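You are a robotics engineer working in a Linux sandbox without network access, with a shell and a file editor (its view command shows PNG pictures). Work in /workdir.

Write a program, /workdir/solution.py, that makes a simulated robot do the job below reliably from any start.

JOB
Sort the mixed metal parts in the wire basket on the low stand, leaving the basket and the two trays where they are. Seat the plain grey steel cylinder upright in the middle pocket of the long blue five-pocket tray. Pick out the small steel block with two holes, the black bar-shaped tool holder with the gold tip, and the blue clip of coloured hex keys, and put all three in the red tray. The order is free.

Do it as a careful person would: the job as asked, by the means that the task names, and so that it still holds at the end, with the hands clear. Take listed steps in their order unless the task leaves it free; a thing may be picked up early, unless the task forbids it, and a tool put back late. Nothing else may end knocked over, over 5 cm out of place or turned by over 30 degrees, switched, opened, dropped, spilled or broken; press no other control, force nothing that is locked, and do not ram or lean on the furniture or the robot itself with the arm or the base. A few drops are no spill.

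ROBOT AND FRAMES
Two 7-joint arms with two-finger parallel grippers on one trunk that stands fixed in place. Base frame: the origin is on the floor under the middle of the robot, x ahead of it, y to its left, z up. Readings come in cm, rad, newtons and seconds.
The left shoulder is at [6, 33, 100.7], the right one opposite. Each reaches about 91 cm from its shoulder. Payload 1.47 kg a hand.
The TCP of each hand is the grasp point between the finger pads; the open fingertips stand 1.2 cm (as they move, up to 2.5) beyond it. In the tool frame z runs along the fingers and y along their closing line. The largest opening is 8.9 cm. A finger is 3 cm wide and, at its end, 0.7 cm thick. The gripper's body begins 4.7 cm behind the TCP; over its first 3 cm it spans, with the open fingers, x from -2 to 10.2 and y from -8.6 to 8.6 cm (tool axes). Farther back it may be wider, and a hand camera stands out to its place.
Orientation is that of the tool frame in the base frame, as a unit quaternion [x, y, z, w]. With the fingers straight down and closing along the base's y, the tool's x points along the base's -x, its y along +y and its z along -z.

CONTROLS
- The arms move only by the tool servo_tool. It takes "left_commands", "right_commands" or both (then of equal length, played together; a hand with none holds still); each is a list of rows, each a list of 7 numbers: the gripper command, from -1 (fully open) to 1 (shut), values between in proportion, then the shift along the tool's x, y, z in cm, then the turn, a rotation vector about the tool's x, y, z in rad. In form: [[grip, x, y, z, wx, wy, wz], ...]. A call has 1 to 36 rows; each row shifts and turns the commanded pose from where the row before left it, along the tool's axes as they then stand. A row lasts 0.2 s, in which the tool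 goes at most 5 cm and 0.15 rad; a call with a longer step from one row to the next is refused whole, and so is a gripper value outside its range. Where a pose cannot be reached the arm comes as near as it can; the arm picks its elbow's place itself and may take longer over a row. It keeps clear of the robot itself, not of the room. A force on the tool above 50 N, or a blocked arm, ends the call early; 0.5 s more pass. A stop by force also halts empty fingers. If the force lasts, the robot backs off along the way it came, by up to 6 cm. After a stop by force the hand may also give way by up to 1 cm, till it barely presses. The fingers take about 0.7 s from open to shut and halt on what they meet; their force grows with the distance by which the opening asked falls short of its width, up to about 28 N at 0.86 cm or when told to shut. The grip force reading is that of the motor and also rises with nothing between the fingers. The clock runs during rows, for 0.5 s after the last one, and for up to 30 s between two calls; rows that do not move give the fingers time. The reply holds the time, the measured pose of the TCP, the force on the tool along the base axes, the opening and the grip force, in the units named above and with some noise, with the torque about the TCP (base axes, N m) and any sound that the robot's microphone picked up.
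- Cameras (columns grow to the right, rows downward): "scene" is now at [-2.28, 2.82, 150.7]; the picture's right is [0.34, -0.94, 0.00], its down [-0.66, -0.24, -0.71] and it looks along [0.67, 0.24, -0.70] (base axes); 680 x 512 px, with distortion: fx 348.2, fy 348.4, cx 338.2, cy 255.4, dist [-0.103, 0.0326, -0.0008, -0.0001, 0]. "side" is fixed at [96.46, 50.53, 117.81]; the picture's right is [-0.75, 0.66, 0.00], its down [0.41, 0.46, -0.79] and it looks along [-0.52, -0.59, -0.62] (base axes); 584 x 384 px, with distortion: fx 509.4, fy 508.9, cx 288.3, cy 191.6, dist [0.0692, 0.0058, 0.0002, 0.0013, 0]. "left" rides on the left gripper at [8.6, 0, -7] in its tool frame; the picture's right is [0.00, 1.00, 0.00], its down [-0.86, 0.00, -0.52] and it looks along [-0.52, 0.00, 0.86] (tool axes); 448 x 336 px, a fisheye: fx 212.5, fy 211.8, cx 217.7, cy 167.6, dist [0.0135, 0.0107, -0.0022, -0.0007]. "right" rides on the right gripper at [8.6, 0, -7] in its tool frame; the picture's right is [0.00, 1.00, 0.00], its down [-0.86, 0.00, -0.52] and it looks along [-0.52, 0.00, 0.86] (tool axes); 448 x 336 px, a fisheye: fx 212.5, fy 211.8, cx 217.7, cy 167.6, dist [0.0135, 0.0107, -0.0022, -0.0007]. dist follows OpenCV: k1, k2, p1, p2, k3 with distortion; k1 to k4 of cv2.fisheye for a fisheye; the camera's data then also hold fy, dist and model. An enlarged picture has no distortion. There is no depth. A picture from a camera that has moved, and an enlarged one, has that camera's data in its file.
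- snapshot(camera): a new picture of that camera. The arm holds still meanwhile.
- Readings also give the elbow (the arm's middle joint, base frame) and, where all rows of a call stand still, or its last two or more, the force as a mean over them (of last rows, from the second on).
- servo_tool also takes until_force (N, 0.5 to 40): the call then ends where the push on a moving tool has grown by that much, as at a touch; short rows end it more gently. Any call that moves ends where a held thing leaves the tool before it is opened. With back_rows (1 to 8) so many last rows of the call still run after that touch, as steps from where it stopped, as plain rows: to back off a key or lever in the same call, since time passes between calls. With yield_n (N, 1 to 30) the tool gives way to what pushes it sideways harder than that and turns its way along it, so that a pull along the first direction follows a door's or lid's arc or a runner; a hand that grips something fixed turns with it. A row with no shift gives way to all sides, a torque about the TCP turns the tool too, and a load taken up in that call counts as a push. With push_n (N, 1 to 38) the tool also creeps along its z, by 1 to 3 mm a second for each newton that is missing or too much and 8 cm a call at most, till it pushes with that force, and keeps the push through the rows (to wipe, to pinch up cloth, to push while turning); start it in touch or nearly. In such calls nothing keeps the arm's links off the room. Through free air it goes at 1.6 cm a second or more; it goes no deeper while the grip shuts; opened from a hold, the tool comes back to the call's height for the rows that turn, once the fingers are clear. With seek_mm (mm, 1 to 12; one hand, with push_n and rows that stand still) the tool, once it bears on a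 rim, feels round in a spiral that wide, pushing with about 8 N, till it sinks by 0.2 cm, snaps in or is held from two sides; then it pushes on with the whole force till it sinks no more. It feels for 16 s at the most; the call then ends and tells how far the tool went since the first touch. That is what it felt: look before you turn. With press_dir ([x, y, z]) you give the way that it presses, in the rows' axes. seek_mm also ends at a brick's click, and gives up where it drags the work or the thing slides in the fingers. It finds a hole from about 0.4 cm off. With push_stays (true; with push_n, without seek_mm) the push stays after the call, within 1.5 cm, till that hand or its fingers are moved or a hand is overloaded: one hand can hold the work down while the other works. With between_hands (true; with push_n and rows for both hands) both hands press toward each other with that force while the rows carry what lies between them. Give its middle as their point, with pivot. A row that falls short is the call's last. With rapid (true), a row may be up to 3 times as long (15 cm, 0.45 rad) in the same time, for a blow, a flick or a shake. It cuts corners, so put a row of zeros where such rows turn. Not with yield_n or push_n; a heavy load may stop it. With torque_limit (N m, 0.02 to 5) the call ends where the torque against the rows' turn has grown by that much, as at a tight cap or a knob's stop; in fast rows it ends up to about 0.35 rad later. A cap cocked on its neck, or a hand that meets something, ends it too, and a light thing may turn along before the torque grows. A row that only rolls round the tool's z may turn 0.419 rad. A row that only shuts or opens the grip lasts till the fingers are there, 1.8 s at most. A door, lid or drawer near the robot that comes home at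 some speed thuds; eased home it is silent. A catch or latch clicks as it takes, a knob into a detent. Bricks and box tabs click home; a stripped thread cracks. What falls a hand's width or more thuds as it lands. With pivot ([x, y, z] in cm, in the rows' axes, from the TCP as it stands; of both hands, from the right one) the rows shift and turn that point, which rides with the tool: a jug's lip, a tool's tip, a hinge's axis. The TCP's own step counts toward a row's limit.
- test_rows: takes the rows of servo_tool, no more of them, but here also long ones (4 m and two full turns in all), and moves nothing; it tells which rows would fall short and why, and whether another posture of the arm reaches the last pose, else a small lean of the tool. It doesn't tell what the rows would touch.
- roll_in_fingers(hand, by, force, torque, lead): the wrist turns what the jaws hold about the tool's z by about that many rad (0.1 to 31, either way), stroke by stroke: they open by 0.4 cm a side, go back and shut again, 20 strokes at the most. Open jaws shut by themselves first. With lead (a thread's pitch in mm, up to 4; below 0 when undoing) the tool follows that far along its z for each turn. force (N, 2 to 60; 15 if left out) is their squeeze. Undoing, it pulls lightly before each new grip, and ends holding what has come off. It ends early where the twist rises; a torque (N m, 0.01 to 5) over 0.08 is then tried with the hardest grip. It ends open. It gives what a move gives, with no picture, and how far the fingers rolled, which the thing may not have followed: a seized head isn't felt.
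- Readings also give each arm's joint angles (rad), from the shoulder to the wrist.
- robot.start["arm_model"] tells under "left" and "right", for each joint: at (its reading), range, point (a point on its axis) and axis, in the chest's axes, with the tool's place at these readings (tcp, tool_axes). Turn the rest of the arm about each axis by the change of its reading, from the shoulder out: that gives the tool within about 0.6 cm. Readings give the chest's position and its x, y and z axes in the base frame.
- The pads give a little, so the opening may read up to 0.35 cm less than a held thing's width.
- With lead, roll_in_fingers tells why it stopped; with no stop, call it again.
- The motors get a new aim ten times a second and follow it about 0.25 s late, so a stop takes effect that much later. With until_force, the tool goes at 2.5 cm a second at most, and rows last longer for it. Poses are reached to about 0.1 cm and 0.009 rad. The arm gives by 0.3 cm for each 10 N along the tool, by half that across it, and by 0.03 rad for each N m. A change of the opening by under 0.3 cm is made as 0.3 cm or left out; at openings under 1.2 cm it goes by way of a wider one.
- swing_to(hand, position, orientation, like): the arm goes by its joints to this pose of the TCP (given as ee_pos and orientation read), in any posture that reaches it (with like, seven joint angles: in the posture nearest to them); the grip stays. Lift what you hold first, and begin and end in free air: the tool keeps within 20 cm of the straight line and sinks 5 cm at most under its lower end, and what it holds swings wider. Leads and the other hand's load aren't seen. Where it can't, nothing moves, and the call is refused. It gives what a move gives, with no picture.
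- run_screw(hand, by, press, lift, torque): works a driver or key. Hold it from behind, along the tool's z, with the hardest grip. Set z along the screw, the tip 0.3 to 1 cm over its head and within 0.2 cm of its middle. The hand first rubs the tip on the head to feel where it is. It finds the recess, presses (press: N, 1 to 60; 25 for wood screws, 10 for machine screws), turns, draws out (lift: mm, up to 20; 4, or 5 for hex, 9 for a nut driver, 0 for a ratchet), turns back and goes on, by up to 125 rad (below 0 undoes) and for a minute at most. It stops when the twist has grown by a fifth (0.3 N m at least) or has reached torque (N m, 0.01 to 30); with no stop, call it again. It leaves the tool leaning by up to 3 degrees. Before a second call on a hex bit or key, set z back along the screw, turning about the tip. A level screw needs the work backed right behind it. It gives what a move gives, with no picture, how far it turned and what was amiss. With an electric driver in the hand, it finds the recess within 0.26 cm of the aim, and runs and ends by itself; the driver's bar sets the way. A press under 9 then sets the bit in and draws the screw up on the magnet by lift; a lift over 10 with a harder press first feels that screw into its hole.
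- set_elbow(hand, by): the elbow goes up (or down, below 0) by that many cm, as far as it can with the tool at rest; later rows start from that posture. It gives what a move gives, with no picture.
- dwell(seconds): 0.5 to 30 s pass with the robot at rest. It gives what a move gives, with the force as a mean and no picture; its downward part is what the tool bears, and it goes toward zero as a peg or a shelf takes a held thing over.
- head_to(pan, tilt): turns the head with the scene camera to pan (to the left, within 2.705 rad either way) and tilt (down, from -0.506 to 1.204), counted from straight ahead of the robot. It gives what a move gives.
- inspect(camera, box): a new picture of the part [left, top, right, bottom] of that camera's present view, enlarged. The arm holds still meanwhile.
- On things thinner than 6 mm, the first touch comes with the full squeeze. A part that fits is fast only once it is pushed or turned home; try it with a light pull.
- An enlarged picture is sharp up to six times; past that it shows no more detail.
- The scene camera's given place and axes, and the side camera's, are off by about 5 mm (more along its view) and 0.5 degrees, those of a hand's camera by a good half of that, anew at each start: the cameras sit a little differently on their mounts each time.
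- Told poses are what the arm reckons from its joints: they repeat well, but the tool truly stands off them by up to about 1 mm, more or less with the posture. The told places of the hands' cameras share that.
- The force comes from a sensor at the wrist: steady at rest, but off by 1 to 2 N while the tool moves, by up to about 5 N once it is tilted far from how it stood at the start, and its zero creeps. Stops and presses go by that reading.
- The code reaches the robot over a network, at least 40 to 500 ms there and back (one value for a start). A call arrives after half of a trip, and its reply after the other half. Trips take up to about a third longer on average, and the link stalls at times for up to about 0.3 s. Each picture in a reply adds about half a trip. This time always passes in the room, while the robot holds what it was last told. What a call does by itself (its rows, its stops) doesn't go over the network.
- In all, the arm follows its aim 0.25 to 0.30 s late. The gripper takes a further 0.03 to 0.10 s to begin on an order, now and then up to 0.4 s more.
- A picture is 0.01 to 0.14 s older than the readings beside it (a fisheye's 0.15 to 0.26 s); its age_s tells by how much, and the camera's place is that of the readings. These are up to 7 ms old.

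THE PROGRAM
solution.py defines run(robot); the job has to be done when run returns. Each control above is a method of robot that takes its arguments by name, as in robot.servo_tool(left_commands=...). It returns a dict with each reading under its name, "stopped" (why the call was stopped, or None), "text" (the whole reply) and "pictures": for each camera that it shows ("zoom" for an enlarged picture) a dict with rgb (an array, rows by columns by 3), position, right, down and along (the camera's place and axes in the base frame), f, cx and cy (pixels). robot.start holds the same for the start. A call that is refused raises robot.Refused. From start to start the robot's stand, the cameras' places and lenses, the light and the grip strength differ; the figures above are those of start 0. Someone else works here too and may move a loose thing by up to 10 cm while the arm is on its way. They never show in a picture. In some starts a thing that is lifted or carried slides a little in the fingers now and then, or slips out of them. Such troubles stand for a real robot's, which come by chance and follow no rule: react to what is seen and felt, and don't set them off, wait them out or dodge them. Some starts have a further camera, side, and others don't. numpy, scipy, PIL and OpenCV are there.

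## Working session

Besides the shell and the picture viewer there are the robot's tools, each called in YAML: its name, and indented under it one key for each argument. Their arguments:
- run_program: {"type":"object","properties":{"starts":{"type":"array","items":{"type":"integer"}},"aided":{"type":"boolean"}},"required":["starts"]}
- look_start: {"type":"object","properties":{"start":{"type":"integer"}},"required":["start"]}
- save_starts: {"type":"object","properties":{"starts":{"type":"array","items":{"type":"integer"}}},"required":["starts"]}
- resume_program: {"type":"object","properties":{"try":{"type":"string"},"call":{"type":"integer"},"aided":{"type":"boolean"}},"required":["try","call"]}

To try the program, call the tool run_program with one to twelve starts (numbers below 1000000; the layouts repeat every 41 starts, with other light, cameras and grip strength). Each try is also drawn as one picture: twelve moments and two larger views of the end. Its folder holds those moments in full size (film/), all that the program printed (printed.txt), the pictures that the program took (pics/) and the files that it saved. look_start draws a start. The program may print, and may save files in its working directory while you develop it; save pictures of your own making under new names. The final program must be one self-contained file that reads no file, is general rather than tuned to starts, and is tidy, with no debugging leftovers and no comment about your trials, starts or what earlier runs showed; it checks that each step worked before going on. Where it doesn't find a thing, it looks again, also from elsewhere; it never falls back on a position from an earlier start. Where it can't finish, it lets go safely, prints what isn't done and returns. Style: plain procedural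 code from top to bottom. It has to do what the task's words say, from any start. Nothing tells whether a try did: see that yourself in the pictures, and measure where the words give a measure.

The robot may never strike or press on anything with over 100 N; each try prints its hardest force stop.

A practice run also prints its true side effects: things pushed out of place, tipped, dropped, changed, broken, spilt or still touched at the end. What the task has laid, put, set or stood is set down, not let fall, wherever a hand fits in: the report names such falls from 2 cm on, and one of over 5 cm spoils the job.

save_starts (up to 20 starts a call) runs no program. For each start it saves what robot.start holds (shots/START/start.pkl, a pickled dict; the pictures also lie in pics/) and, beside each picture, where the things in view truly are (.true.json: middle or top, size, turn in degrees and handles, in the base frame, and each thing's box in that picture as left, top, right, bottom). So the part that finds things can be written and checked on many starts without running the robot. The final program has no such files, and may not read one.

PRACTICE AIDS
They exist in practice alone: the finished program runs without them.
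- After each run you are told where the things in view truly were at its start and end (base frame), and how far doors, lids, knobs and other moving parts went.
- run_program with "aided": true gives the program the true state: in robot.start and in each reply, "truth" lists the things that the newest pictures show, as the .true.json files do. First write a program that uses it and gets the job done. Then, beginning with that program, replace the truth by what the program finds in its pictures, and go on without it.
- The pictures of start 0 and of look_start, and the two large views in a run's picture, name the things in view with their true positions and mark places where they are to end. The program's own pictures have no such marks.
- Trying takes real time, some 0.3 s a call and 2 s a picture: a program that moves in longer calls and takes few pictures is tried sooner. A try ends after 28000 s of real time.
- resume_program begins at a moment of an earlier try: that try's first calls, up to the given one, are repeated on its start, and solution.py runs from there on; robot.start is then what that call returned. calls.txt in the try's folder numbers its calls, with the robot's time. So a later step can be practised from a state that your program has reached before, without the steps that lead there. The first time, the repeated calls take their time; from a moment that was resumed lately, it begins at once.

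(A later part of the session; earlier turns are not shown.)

run_program:
  starts: [212,213,214,215,216,217,218,219,220,221,222,223]
  aided: false

```text
start 212: the program ran to its end; ended at 518 s after 220 calls; force stops 0; side effects: none; picture: runs/038_start212/film.png
truly, at the start (base frame, cm): steel blank middle [64.1, 17.2, 56.8], turned 135.0 degrees; blue tray third pocket top [71.5, -0.8, 54.2], turned -135.0 degrees; spare chuck jaw middle [59.9, -1.2, 54.7], turned 135.0 degrees; reject tray middle [78.5, -7.8, 55.8], turned -135.0 degrees; turning tool holder middle [58.6, 10.2, 55.0], turned 135.0 degrees; hex key set middle [69.8, 8.7, 55.2], turned 135.0 degrees; stand mat middle [68.3, 6.4, 52.7], its own corners [[106.3, 1.7, 53.1], [66.1, 41.2, 48.4], [33.3, 7.9, 47.6], [72.6, -31.3, 53.1]], 96% lying open; bright parts basket middle [70.5, -0.5, 64.1], turned 135.0 degrees; pocket tray middle [71.5, -0.8, 54.6], turned -135.0 degrees
truly, at the end (base frame, cm): steel blank middle [71.5, -0.7, 57.2], turned 136.0 degrees; blue tray third pocket top [71.4, -0.7, 54.2], turned -135.0 degrees; spare chuck jaw middle [76.9, -13.1, 55.1], turned 135.0 degrees; reject tray middle [78.3, -7.6, 55.8], turned -135.0 degrees; turning tool holder middle [77.4, -9.3, 55.3], turned 135.0 degrees; hex key set middle [78.6, -3.9, 55.6], turned -135.0 degrees
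All four parts are in their places.

start 213: the program ran to its end; ended at 496 s after 218 calls; force stops 0; side effects: none; picture: runs/038_start213/film.png
truly, at the start (base frame, cm): steel blank middle [60.6, 20.7, 56.8], turned 135.0 degrees; blue tray third pocket top [67.9, 2.7, 54.2], turned -135.0 degrees; spare chuck jaw middle [56.4, 2.3, 54.7], turned 135.0 degrees; reject tray middle [75.0, -4.2, 55.8], turned -135.0 degrees; turning tool holder middle [55.0, 13.7, 55.0], turned 135.0 degrees; hex key set middle [66.2, 12.3, 55.2], turned 135.0 degrees; bright parts basket middle [67.0, 3.1, 64.1], turned 135.0 degrees; pocket tray middle [67.9, 2.7, 54.6], turned -135.0 degrees; stand mat middle [64.7, 9.9, 52.7], its own corners [[102.7, 5.3, 53.1], [62.6, 44.7, 48.4], [29.8, 11.5, 47.6], [69.1, -27.8, 53.1]], 96% lying open
truly, at the end (base frame, cm): steel blank middle [67.9, 2.8, 57.2], turned 134.0 degrees; blue tray third pocket top [67.9, 2.8, 54.2], turned -135.0 degrees; spare chuck jaw middle [73.7, -9.6, 55.1], turned 136.0 degrees; reject tray middle [74.9, -4.2, 55.8], turned -134.0 degrees; turning tool holder middle [73.9, -5.8, 55.4], turned 135.0 degrees; hex key set middle [75.2, -0.5, 55.6], turned -134.0 degrees
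All four parts are in their places.

start 214: the program ran to its end; ended at 688 s after 263 calls; force stops 0; side effects: none; picture: runs/038_start214/film.png
truly, at the start (base frame, cm): steel blank middle [67.7, 13.7, 56.8], turned 135.0 degrees; blue tray third pocket top [75.0, -4.3, 54.2], turned -135.0 degrees; spare chuck jaw middle [63.4, -4.7, 54.7], turned 135.0 degrees; reject tray middle [82.0, -11.3, 55.8], turned -135.0 degrees; turning tool holder middle [62.1, 6.7, 55.0], turned 135.0 degrees; hex key set middle [73.3, 5.2, 55.2], turned 135.0 degrees; bright parts basket middle [74.0, -4.0, 64.1], turned 135.0 degrees; stand mat middle [71.8, 2.9, 52.7], its own corners [[109.8, -1.8, 53.1], [69.7, 37.7, 48.4], [36.8, 4.4, 47.6], [76.1, -34.9, 53.1]], 96% lying open; pocket tray middle [75.0, -4.3, 54.6], turned -135.0 degrees
truly, at the end (base frame, cm): steel blank middle [75.0, -4.3, 57.2], turned 142.0 degrees; blue tray third pocket top [75.0, -4.3, 54.2], turned -135.0 degrees; spare chuck jaw middle [81.3, -16.6, 55.1], turned 136.0 degrees; reject tray middle [82.2, -11.5, 55.8], turned -134.0 degrees; turning tool holder middle [81.3, -13.2, 55.4], turned 136.0 degrees; hex key set middle [82.3, -8.0, 55.6], turned -134.0 degrees
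Trouble: the right hand was stopped on its way
All four parts are in their places.

start 215: the program ran to its end; ended at 743 s after 336 calls; force stops 0; side effects: none; picture: runs/038_start215/film.png
truly, at the start (base frame, cm): steel blank middle [67.7, 20.7, 56.8], turned 135.0 degrees; blue tray third pocket top [75.0, 2.7, 54.2], turned -135.0 degrees; spare chuck jaw middle [63.4, 2.3, 54.7], turned 135.0 degrees; reject tray middle [82.0, -4.2, 55.8], turned -135.0 degrees; turning tool holder middle [62.1, 13.7, 55.0], turned 135.0 degrees; hex key set middle [73.3, 12.3, 55.2], turned 135.0 degrees; stand mat middle [71.8, 9.9, 52.7], its own corners [[109.8, 5.3, 53.1], [69.7, 44.7, 48.4], [36.8, 11.5, 47.6], [76.1, -27.8, 53.1]], 96% lying open; bright parts basket middle [74.0, 3.1, 64.1], turned 135.0 degrees
truly, at the end (base frame, cm): steel blank middle [74.9, 2.6, 57.2], turned 108.0 degrees; blue tray third pocket top [75.0, 2.7, 54.2], turned -135.0 degrees; spare chuck jaw middle [80.9, -9.4, 55.1], turned 139.0 degrees; reject tray middle [82.0, -4.2, 55.8], turned -134.0 degrees; turning tool holder middle [82.1, -5.1, 56.7], turned 133.0 degrees; hex key set middle [82.2, -0.6, 55.6], turned -134.0 degrees
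Trouble: the tool holder has slipped from the fingers
All four parts are in their places.

start 216: the program ran to its end; ended at 492 s after 223 calls; force stops 0; side effects: none; picture: runs/038_start216/film.png
truly, at the start (base frame, cm): steel blank middle [64.1, 17.2, 56.8], turned 135.0 degrees; blue tray third pocket top [71.5, -0.8, 54.2], turned -135.0 degrees; spare chuck jaw middle [59.9, -1.2, 54.7], turned 135.0 degrees; reject tray middle [78.5, -7.8, 55.8], turned -135.0 degrees; turning tool holder middle [58.6, 10.2, 55.0], turned 135.0 degrees; hex key set middle [69.8, 8.7, 55.2], turned 135.0 degrees; bright parts basket middle [70.5, -0.5, 64.1], turned 135.0 degrees; pocket tray middle [71.5, -0.8, 54.6], turned -135.0 degrees; stand mat middle [68.3, 6.4, 52.7], its own corners [[106.3, 1.7, 53.1], [66.1, 41.2, 48.4], [33.3, 7.9, 47.6], [72.6, -31.3, 53.1]], 96% lying open
truly, at the end (base frame, cm): steel blank middle [71.5, -0.8, 57.2], turned 129.0 degrees; blue tray third pocket top [71.5, -0.8, 54.2], turned -135.0 degrees; spare chuck jaw middle [77.0, -13.0, 55.1], turned 135.0 degrees; reject tray middle [78.3, -7.6, 55.8], turned -135.0 degrees; turning tool holder middle [77.5, -9.0, 55.4], turned 132.0 degrees; hex key set middle [78.7, -3.9, 55.6], turned 45.0 degrees
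All four parts are in their places.

start 217: the program ran to its end; ended at 491 s after 219 calls; force stops 0; side effects: none; picture: runs/038_start217/film.png
truly, at the start (base frame, cm): steel blank middle [60.6, 20.7, 56.8], turned 135.0 degrees; blue tray third pocket top [67.9, 2.7, 54.2], turned -135.0 degrees; spare chuck jaw middle [56.4, 2.3, 54.7], turned 135.0 degrees; reject tray middle [75.0, -4.2, 55.8], turned -135.0 degrees; turning tool holder middle [55.0, 13.7, 55.0], turned 135.0 degrees; hex key set middle [66.2, 12.3, 55.2], turned 135.0 degrees; bright parts basket middle [67.0, 3.1, 64.1], turned 135.0 degrees; pocket tray middle [67.9, 2.7, 54.6], turned -135.0 degrees; stand mat middle [64.7, 9.9, 52.7], its own corners [[102.7, 5.3, 53.1], [62.6, 44.7, 48.4], [29.8, 11.5, 47.6], [69.1, -27.8, 53.1]], 96% lying open
truly, at the end (base frame, cm): steel blank middle [67.9, 2.7, 57.2], turned 134.0 degrees; blue tray third pocket top [67.9, 2.8, 54.2], turned -135.0 degrees; spare chuck jaw middle [73.6, -9.8, 55.1], turned 136.0 degrees; reject tray middle [75.0, -4.2, 55.8], turned -134.0 degrees; turning tool holder middle [74.1, -5.8, 55.4], turned 132.0 degrees; hex key set middle [75.3, -0.5, 55.6], turned 46.0 degrees
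All four parts are in their places.

start 218: the program ran to its end; ended at 661 s after 290 calls; force stops 0; side effects: none; picture: runs/038_start218/film.png
truly, at the start (base frame, cm): steel blank middle [67.7, 13.7, 56.8], turned 135.0 degrees; blue tray third pocket top [75.0, -4.3, 54.2], turned -135.0 degrees; spare chuck jaw middle [63.4, -4.7, 54.7], turned 135.0 degrees; reject tray middle [82.0, -11.3, 55.8], turned -135.0 degrees; turning tool holder middle [62.1, 6.7, 55.0], turned 135.0 degrees; hex key set middle [73.3, 5.2, 55.2], turned 135.0 degrees; stand mat middle [71.8, 2.9, 52.7], its own corners [[109.8, -1.8, 53.1], [69.7, 37.7, 48.4], [36.8, 4.4, 47.6], [76.1, -34.9, 53.1]], 96% lying open
truly, at the end (base frame, cm): steel blank middle [75.0, -4.3, 57.2], turned 133.0 degrees; blue tray third pocket top [75.0, -4.3, 54.2], turned -135.0 degrees; spare chuck jaw middle [81.7, -16.1, 55.1], turned 138.0 degrees; reject tray middle [82.0, -11.4, 55.8], turned -132.0 degrees; turning tool holder middle [81.4, -13.0, 56.8], turned 136.0 degrees; hex key set middle [82.0, -7.8, 55.6], turned -132.0 degrees
All four parts are in their places.

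start 219: the program ran to its end; ended at 674 s after 301 calls; force stops 0; side effects: none; picture: runs/038_start219/film.png
truly, at the start (base frame, cm): steel blank middle [67.7, 20.7, 56.8], turned 135.0 degrees; blue tray third pocket top [75.0, 2.7, 54.2], turned -135.0 degrees; spare chuck jaw middle [63.4, 2.3, 54.7], turned 135.0 degrees; reject tray middle [82.0, -4.2, 55.8], turned -135.0 degrees; turning tool holder middle [62.1, 13.7, 55.0], turned 135.0 degrees; hex key set middle [73.3, 12.3, 55.2], turned 135.0 degrees; bright parts basket middle [74.0, 3.1, 64.1], turned 135.0 degrees
truly, at the end (base frame, cm): steel blank middle [75.1, 2.8, 57.2], turned 103.0 degrees; blue tray third pocket top [75.0, 2.8, 54.2], turned -135.0 degrees; spare chuck jaw middle [80.9, -9.9, 55.1], turned 136.0 degrees; reject tray middle [82.1, -4.5, 55.8], turned -134.0 degrees; turning tool holder middle [81.3, -6.0, 55.4], turned 132.0 degrees; hex key set middle [82.1, -1.0, 55.6], turned -134.0 degrees
All four parts are in their places.

start 220: the program ran to its end; ended at 478 s after 220 calls; force stops 0; side effects: none; picture: runs/038_start220/film.png
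truly, at the start (base frame, cm): steel blank middle [64.1, 17.2, 56.8], turned 135.0 degrees; blue tray third pocket top [71.5, -0.8, 54.2], turned -135.0 degrees; spare chuck jaw middle [59.9, -1.2, 54.7], turned 135.0 degrees; reject tray middle [78.5, -7.8, 55.8], turned -135.0 degrees; turning tool holder middle [58.6, 10.2, 55.0], turned 135.0 degrees; hex key set middle [69.8, 8.7, 55.2], turned 135.0 degrees; bright parts basket middle [70.5, -0.5, 64.1], turned 135.0 degrees; pocket tray middle [71.5, -0.8, 54.6], turned -135.0 degrees; stand mat middle [68.3, 6.4, 52.7], its own corners [[106.3, 1.7, 53.1], [66.1, 41.2, 48.4], [33.3, 7.9, 47.6], [72.6, -31.3, 53.1]], 96% lying open
truly, at the end (base frame, cm): steel blank middle [71.5, -0.9, 57.2], turned 140.0 degrees; blue tray third pocket top [71.5, -0.8, 54.2], turned -135.0 degrees; spare chuck jaw middle [77.1, -13.3, 55.1], turned 135.0 degrees; reject tray middle [78.5, -7.8, 55.8], turned -135.0 degrees; turning tool holder middle [77.6, -9.3, 55.4], turned 136.0 degrees; hex key set middle [78.8, -4.1, 55.6], turned -135.0 degrees
All four parts are in their places.

start 221: the program ran to its end; ended at 589 s after 275 calls; force stops 0; side effects: none; picture: runs/038_start221/film.png
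truly, at the start (base frame, cm): steel blank middle [60.6, 20.7, 56.8], turned 135.0 degrees; blue tray third pocket top [67.9, 2.7, 54.2], turned -135.0 degrees; spare chuck jaw middle [56.4, 2.3, 54.7], turned 135.0 degrees; reject tray middle [75.0, -4.2, 55.8], turned -135.0 degrees; turning tool holder middle [55.0, 13.7, 55.0], turned 135.0 degrees; hex key set middle [66.2, 12.3, 55.2], turned 135.0 degrees; bright parts basket middle [67.0, 3.1, 64.1], turned 135.0 degrees
truly, at the end (base frame, cm): steel blank middle [68.1, 2.8, 57.2], turned 135.0 degrees; blue tray third pocket top [68.0, 2.7, 54.2], turned -135.0 degrees; spare chuck jaw middle [73.3, -9.7, 55.1], turned 135.0 degrees; reject tray middle [74.8, -4.1, 55.8], turned -135.0 degrees; turning tool holder middle [74.1, -5.7, 55.4], turned 131.0 degrees; hex key set middle [75.2, -0.4, 55.6], turned -135.0 degrees
Trouble: the steel block has slipped from the fingers
Trouble: the left hand was stopped on its way
All four parts are in their places.

start 222: the program ran to its end; ended at 542 s after 253 calls; force stops 0; side effects: none; picture: runs/038_start222/film.png
truly, at the start (base frame, cm): steel blank middle [67.7, 13.7, 56.8], turned 135.0 degrees; blue tray third pocket top [75.0, -4.3, 54.2], turned -135.0 degrees; spare chuck jaw middle [63.4, -4.7, 54.7], turned 135.0 degrees; reject tray middle [82.0, -11.3, 55.8], turned -135.0 degrees; turning tool holder middle [62.1, 6.7, 55.0], turned 135.0 degrees; hex key set middle [73.3, 5.2, 55.2], turned 135.0 degrees; bright parts basket middle [74.0, -4.0, 64.1], turned 135.0 degrees; pocket tray middle [75.0, -4.3, 54.6], turned -135.0 degrees; stand mat middle [71.8, 2.9, 52.7], its own corners [[109.8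, -1.8, 53.1], [69.7, 37.7, 48.4], [36.8, 4.4, 47.6], [76.1, -34.9, 53.1]], 96% lying open
truly, at the end (base frame, cm): steel blank middle [74.9, -4.4, 57.2], turned 134.0 degrees; blue tray third pocket top [75.0, -4.3, 54.2], turned -135.0 degrees; spare chuck jaw middle [81.3, -16.6, 55.1], turned 136.0 degrees; reject tray middle [82.1, -11.5, 55.8], turned -134.0 degrees; turning tool holder middle [81.2, -13.1, 55.4], turned 137.0 degrees; hex key set middle [82.2, -7.9, 55.6], turned -134.0 degrees
All four parts are in their places.

start 223: the program ran to its end; ended at 733 s after 287 calls; force stops 0; side effects: none; picture: runs/038_start223/film.png
truly, at the start (base frame, cm): steel blank middle [67.7, 20.7, 56.8], turned 135.0 degrees; blue tray third pocket top [75.0, 2.7, 54.2], turned -135.0 degrees; spare chuck jaw middle [63.4, 2.3, 54.7], turned 135.0 degrees; reject tray middle [82.0, -4.2, 55.8], turned -135.0 degrees; turning tool holder middle [62.1, 13.7, 55.0], turned 135.0 degrees; hex key set middle [73.3, 12.3, 55.2], turned 135.0 degrees; stand mat middle [71.8, 9.9, 52.7], its own corners [[109.8, 5.3, 53.1], [69.7, 44.7, 48.4], [36.8, 11.5, 47.6], [76.1, -27.8, 53.1]], 96% lying open; bright parts basket middle [74.0, 3.1, 64.1], turned 135.0 degrees; pocket tray middle [75.0, 2.7, 54.6], turned -135.0 degrees
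truly, at the end (base frame, cm): steel blank middle [75.1, 2.7, 57.2], turned 106.0 degrees; blue tray third pocket top [75.0, 2.7, 54.2], turned -135.0 degrees; spare chuck jaw middle [81.1, -9.8, 55.1], turned 137.0 degrees; reject tray middle [82.2, -4.4, 55.8], turned -133.0 degrees; turning tool holder middle [81.5, -5.9, 55.4], turned 133.0 degrees; hex key set middle [82.3, -0.9, 55.6], turned -133.0 degrees
All four parts are in their places.
```

```bash
cd /workdir && cp solution.py tmp/solution_038_12of12.py && cp -r src tmp/src_v038; cat tmp/endsf.py; python3 tmp/endsf.py $(cd runs; ls -d 038_*)
```

```text
import sys,glob,json,cv2,numpy as np
ims=[]
for r in sys.argv[1:]:
    fs=sorted(glob.glob(f'/workdir/runs/{r}/pics/*zoom*.png'))[-4:]
    best=None
    for f in fs:
        im=cv2.imread(f); b,g,rr=[im[...,i].astype(int) for i in range(3)]
        m=((rr-g>50)&(rr-b>50)).astype(np.uint8)
        if best is None or m.sum()>best[0]: best=(m.sum(),im,m)
    _,im,m=best; ys,xs=np.nonzero(m); cx,cy=int(np.median(xs)),int(np.median(ys)); h=int(1.35*(np.percentile(ys,99)-np.percentile(ys,1))/2)+20
    im=cv2.copyMakeBorder(im,400,400,400,400,0)[cy+400-h:cy+400+h,cx+400-int(1.3*h):cx+400+int(.7*h)]
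    im=cv2.resize(im,(300,300)); cv2.putText(im,r.split('start')[1],(4,20),0,.7,(0,255,255),2); ims.append(im)
while len(ims)%6: ims.append(ims[0]*0)
cv2.imwrite('/workdir/tmp/m.png',np.vstack([np.hstack(ims[i:i+6]) for i in range(0,len(ims),6)]))
```

View /workdir/tmp/m.png

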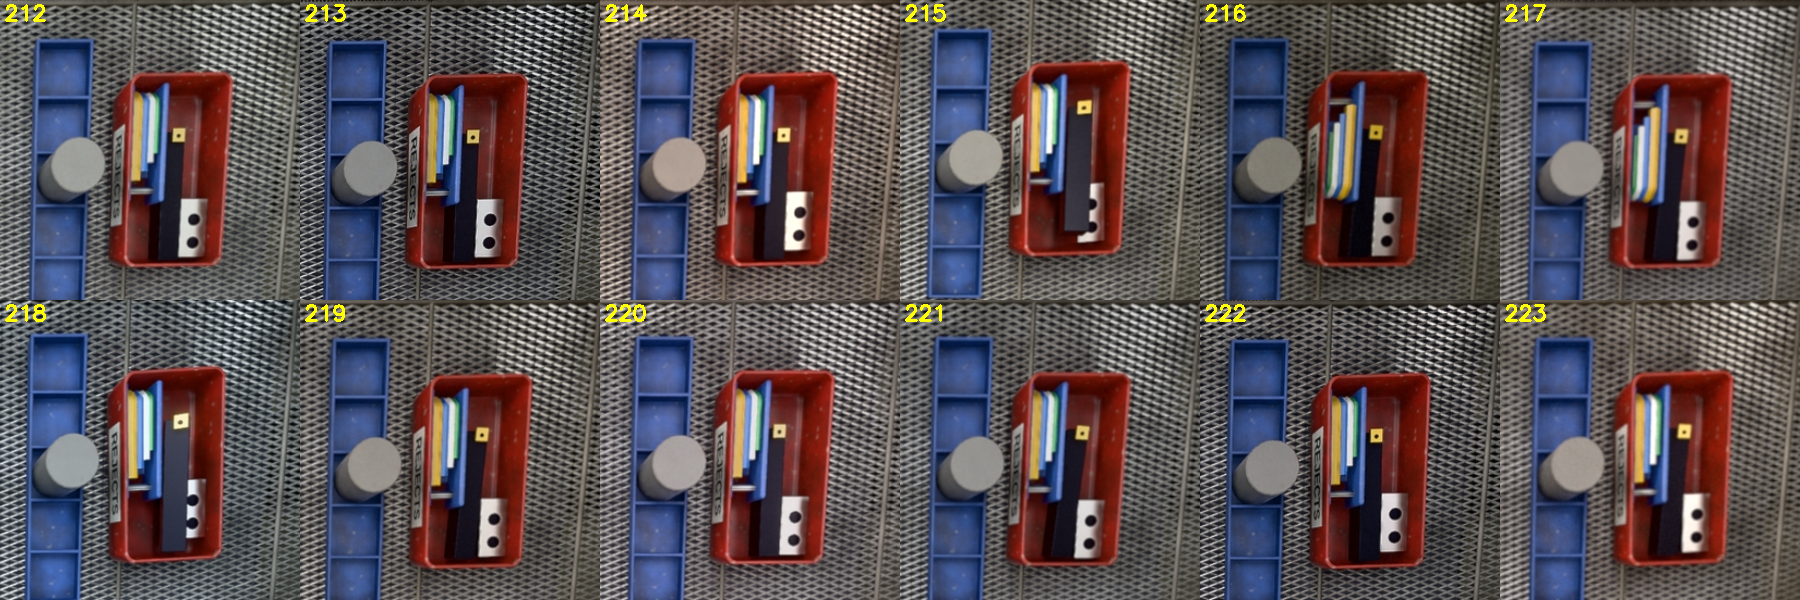

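```bash
cd /workdir && for s in 214 221; do echo == $s; grep -n dwell runs/038_start$s/calls.txt; n=$(grep dwell runs/038_start$s/calls.txt | tail -1 | cut -d' ' -f1); awk -v n=$n '$1>=n-12 && $1<=n+16' runs/038_start$s/calls.txt | tr '\n' ';'; echo; ls runs/038_start$s/pics | grep png | tr '\n' ' '; echo; done
```

```text
== 214
225:225 588.5 s dwell
213 561.8 s servo_tool;214 563.6 s servo_tool;215 566.3 s swing_to;216 568.9 s servo_tool;217 571.1 s servo_tool;218 571.6 s inspect;219 575.3 s servo_tool;220 577.3 s servo_tool;221 579.9 s servo_tool;222 580.4 s inspect;223 582.5 s servo_tool;224 586.5 s servo_tool;225 588.5 s dwell;226 590.7 s servo_tool;227 594.5 s servo_tool;228 597.0 s swing_to;229 601.8 s servo_tool;230 604.0 s servo_tool;231 604.4 s inspect;232 605.2 s inspect;233 608.3 s servo_tool;234 609.9 s servo_tool;235 610.3 s inspect;236 611.1 s inspect;237 625.2 s servo_tool;238 627.0 s servo_tool;239 629.8 s servo_tool;240 632.0 s servo_tool;241 632.4 s inspect;
000_left.png 000_right.png 000_scene.png 000_side.png 015_zoom.png 018_zoom.png 020_zoom.png 022_zoom.png 026_zoom.png 029_zoom.png 031_zoom.png 035_right.png 038_right.png 042_zoom.png 043_zoom.png 047_zoom.png 048_zoom.png 052_zoom.png 053_zoom.png 057_zoom.png 058_zoom.png 068_zoom.png 073_zoom.png 077_zoom.png 090_zoom.png 091_zoom.png 095_zoom.png 096_zoom.png 102_zoom.png 107_zoom.png 111_zoom.png 112_zoom.png 120_zoom.png 121_zoom.png 124_zoom.png 125_zoom.png 132_zoom.png 140_zoom.png 141_zoom.png 145_zoom.png 146_zoom.png 152_zoom.png 156_zoom.png 160_zoom.png 170_zoom.png 171_zoom.png 174_zoom.png 175_zoom.png 182_zoom.png 186_zoom.png 190_zoom.png 191_zoom.png 199_zoom.png 200_zoom.png 203_zoom.png 204_zoom.png 210_zoom.png 218_zoom.png 219_zoom.png 222_zoom.png 223_zoom.png 229_zoom.png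 233_zoom.png 236_zoom.png 237_zoom.png 245_zoom.png 246_zoom.png 249_zoom.png 250_zoom.png 257_zoom.png 261_zoom.png 271_zoom.png 272_zoom.png 275_zoom.png 276_zoom.png 282_zoom.png 286_zoom.png 289_zoom.png 290_zoom.png 298_zoom.png 299_zoom.png 302_zoom.png 303_zoom.png 
== 221
129:129 259.1 s dwell
231:231 496.1 s dwell
219 474.8 s swing_to;220 478.6 s servo_tool;221 479.9 s servo_tool;222 482.4 s servo_tool;223 484.3 s servo_tool;224 484.4 s inspect;225 487.4 s servo_tool;226 488.8 s servo_tool;227 490.2 s servo_tool;228 490.3 s inspect;229 491.9 s servo_tool;230 494.6 s servo_tool;231 496.1 s dwell;232 497.9 s servo_tool;233 500.4 s servo_tool;234 502.4 s swing_to;235 503.3 s servo_tool;236 504.1 s swing_to;237 508.5 s servo_tool;238 510.5 s servo_tool;239 510.5 s inspect;240 510.7 s inspect;241 513.1 s servo_tool;242 514.3 s servo_tool;243 514.4 s inspect;244 514.5 s inspect;245 527.2 s servo_tool;246 528.9 s swing_to;247 533.0 s servo_tool;
000_left.png 000_right.png 000_scene.png 000_side.png 015_zoom.png 018_zoom.png 020_zoom.png 022_zoom.png 026_zoom.png 028_zoom.png 030_zoom.png 034_right.png 036_right.png 040_zoom.png 041_zoom.png 044_zoom.png 046_zoom.png 050_zoom.png 051_zoom.png 054_zoom.png 056_zoom.png 066_zoom.png 071_zoom.png 075_zoom.png 089_zoom.png 090_zoom.png 093_zoom.png 094_zoom.png 101_zoom.png 106_zoom.png 110_zoom.png 111_zoom.png 119_zoom.png 120_zoom.png 123_zoom.png 124_zoom.png 130_zoom.png 138_zoom.png 139_zoom.png 143_zoom.png 144_zoom.png 151_zoom.png 163_zoom.png 164_zoom.png 167_zoom.png 168_zoom.png 175_zoom.png 179_zoom.png 183_zoom.png 184_zoom.png 192_zoom.png 193_zoom.png 196_zoom.png 197_zoom.png 203_zoom.png 211_zoom.png 212_zoom.png 215_zoom.png 216_zoom.png 223_zoom.png 227_zoom.png 231_zoom.png 232_zoom.png 235_zoom.png 236_zoom.png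 239_zoom.png 240_zoom.png 248_zoom.png 249_zoom.png 252_zoom.png 253_zoom.png 261_zoom.png 265_zoom.png 277_zoom.png 278_zoom.png 281_zoom.png 282_zoom.png 290_zoom.png 294_zoom.png 297_zoom.png 298_zoom.png 308_zoom.png 309_zoom.png 312_zoom.png 313_zoom.png 
```

```bash
cd /workdir && python3 - <<'E'
import cv2,numpy as np
rows=[]
for s,ids in ((214,[245,246,257,261,271,272]),(221,[248,249,261,265,277,278])):
    ims=[]
    for i in ids:
        im=cv2.resize(cv2.imread(f'runs/038_start{s}/pics/{i:03d}_zoom.png'),(300,300)); cv2.putText(im,f'{s}:{i}',(4,20),0,.7,(0,255,255),2); ims.append(im)
    rows.append(np.hstack(ims))
cv2.imwrite('tmp/m.png',np.vstack(rows))
E
```

```text
(no output)
```

View /workdir/tmp/m.png

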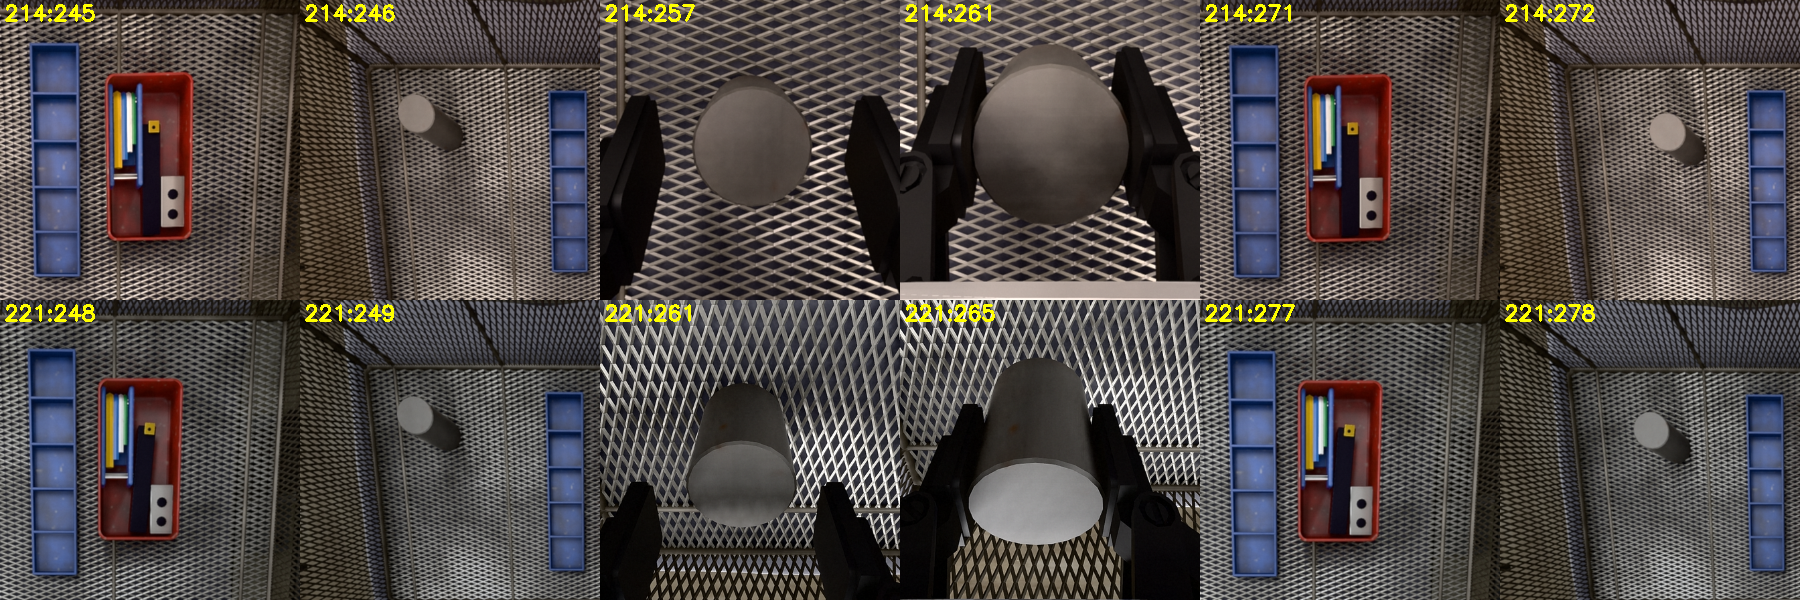

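```bash
cd /workdir && cmp solution.py runs/038_start223/solution.py && echo "same as tested"; grep -nE "open\(|pickle|truth|DEV|import os" solution.py; awk 'length>120' solution.py | wc -l
```

```text
same as tested
0
```

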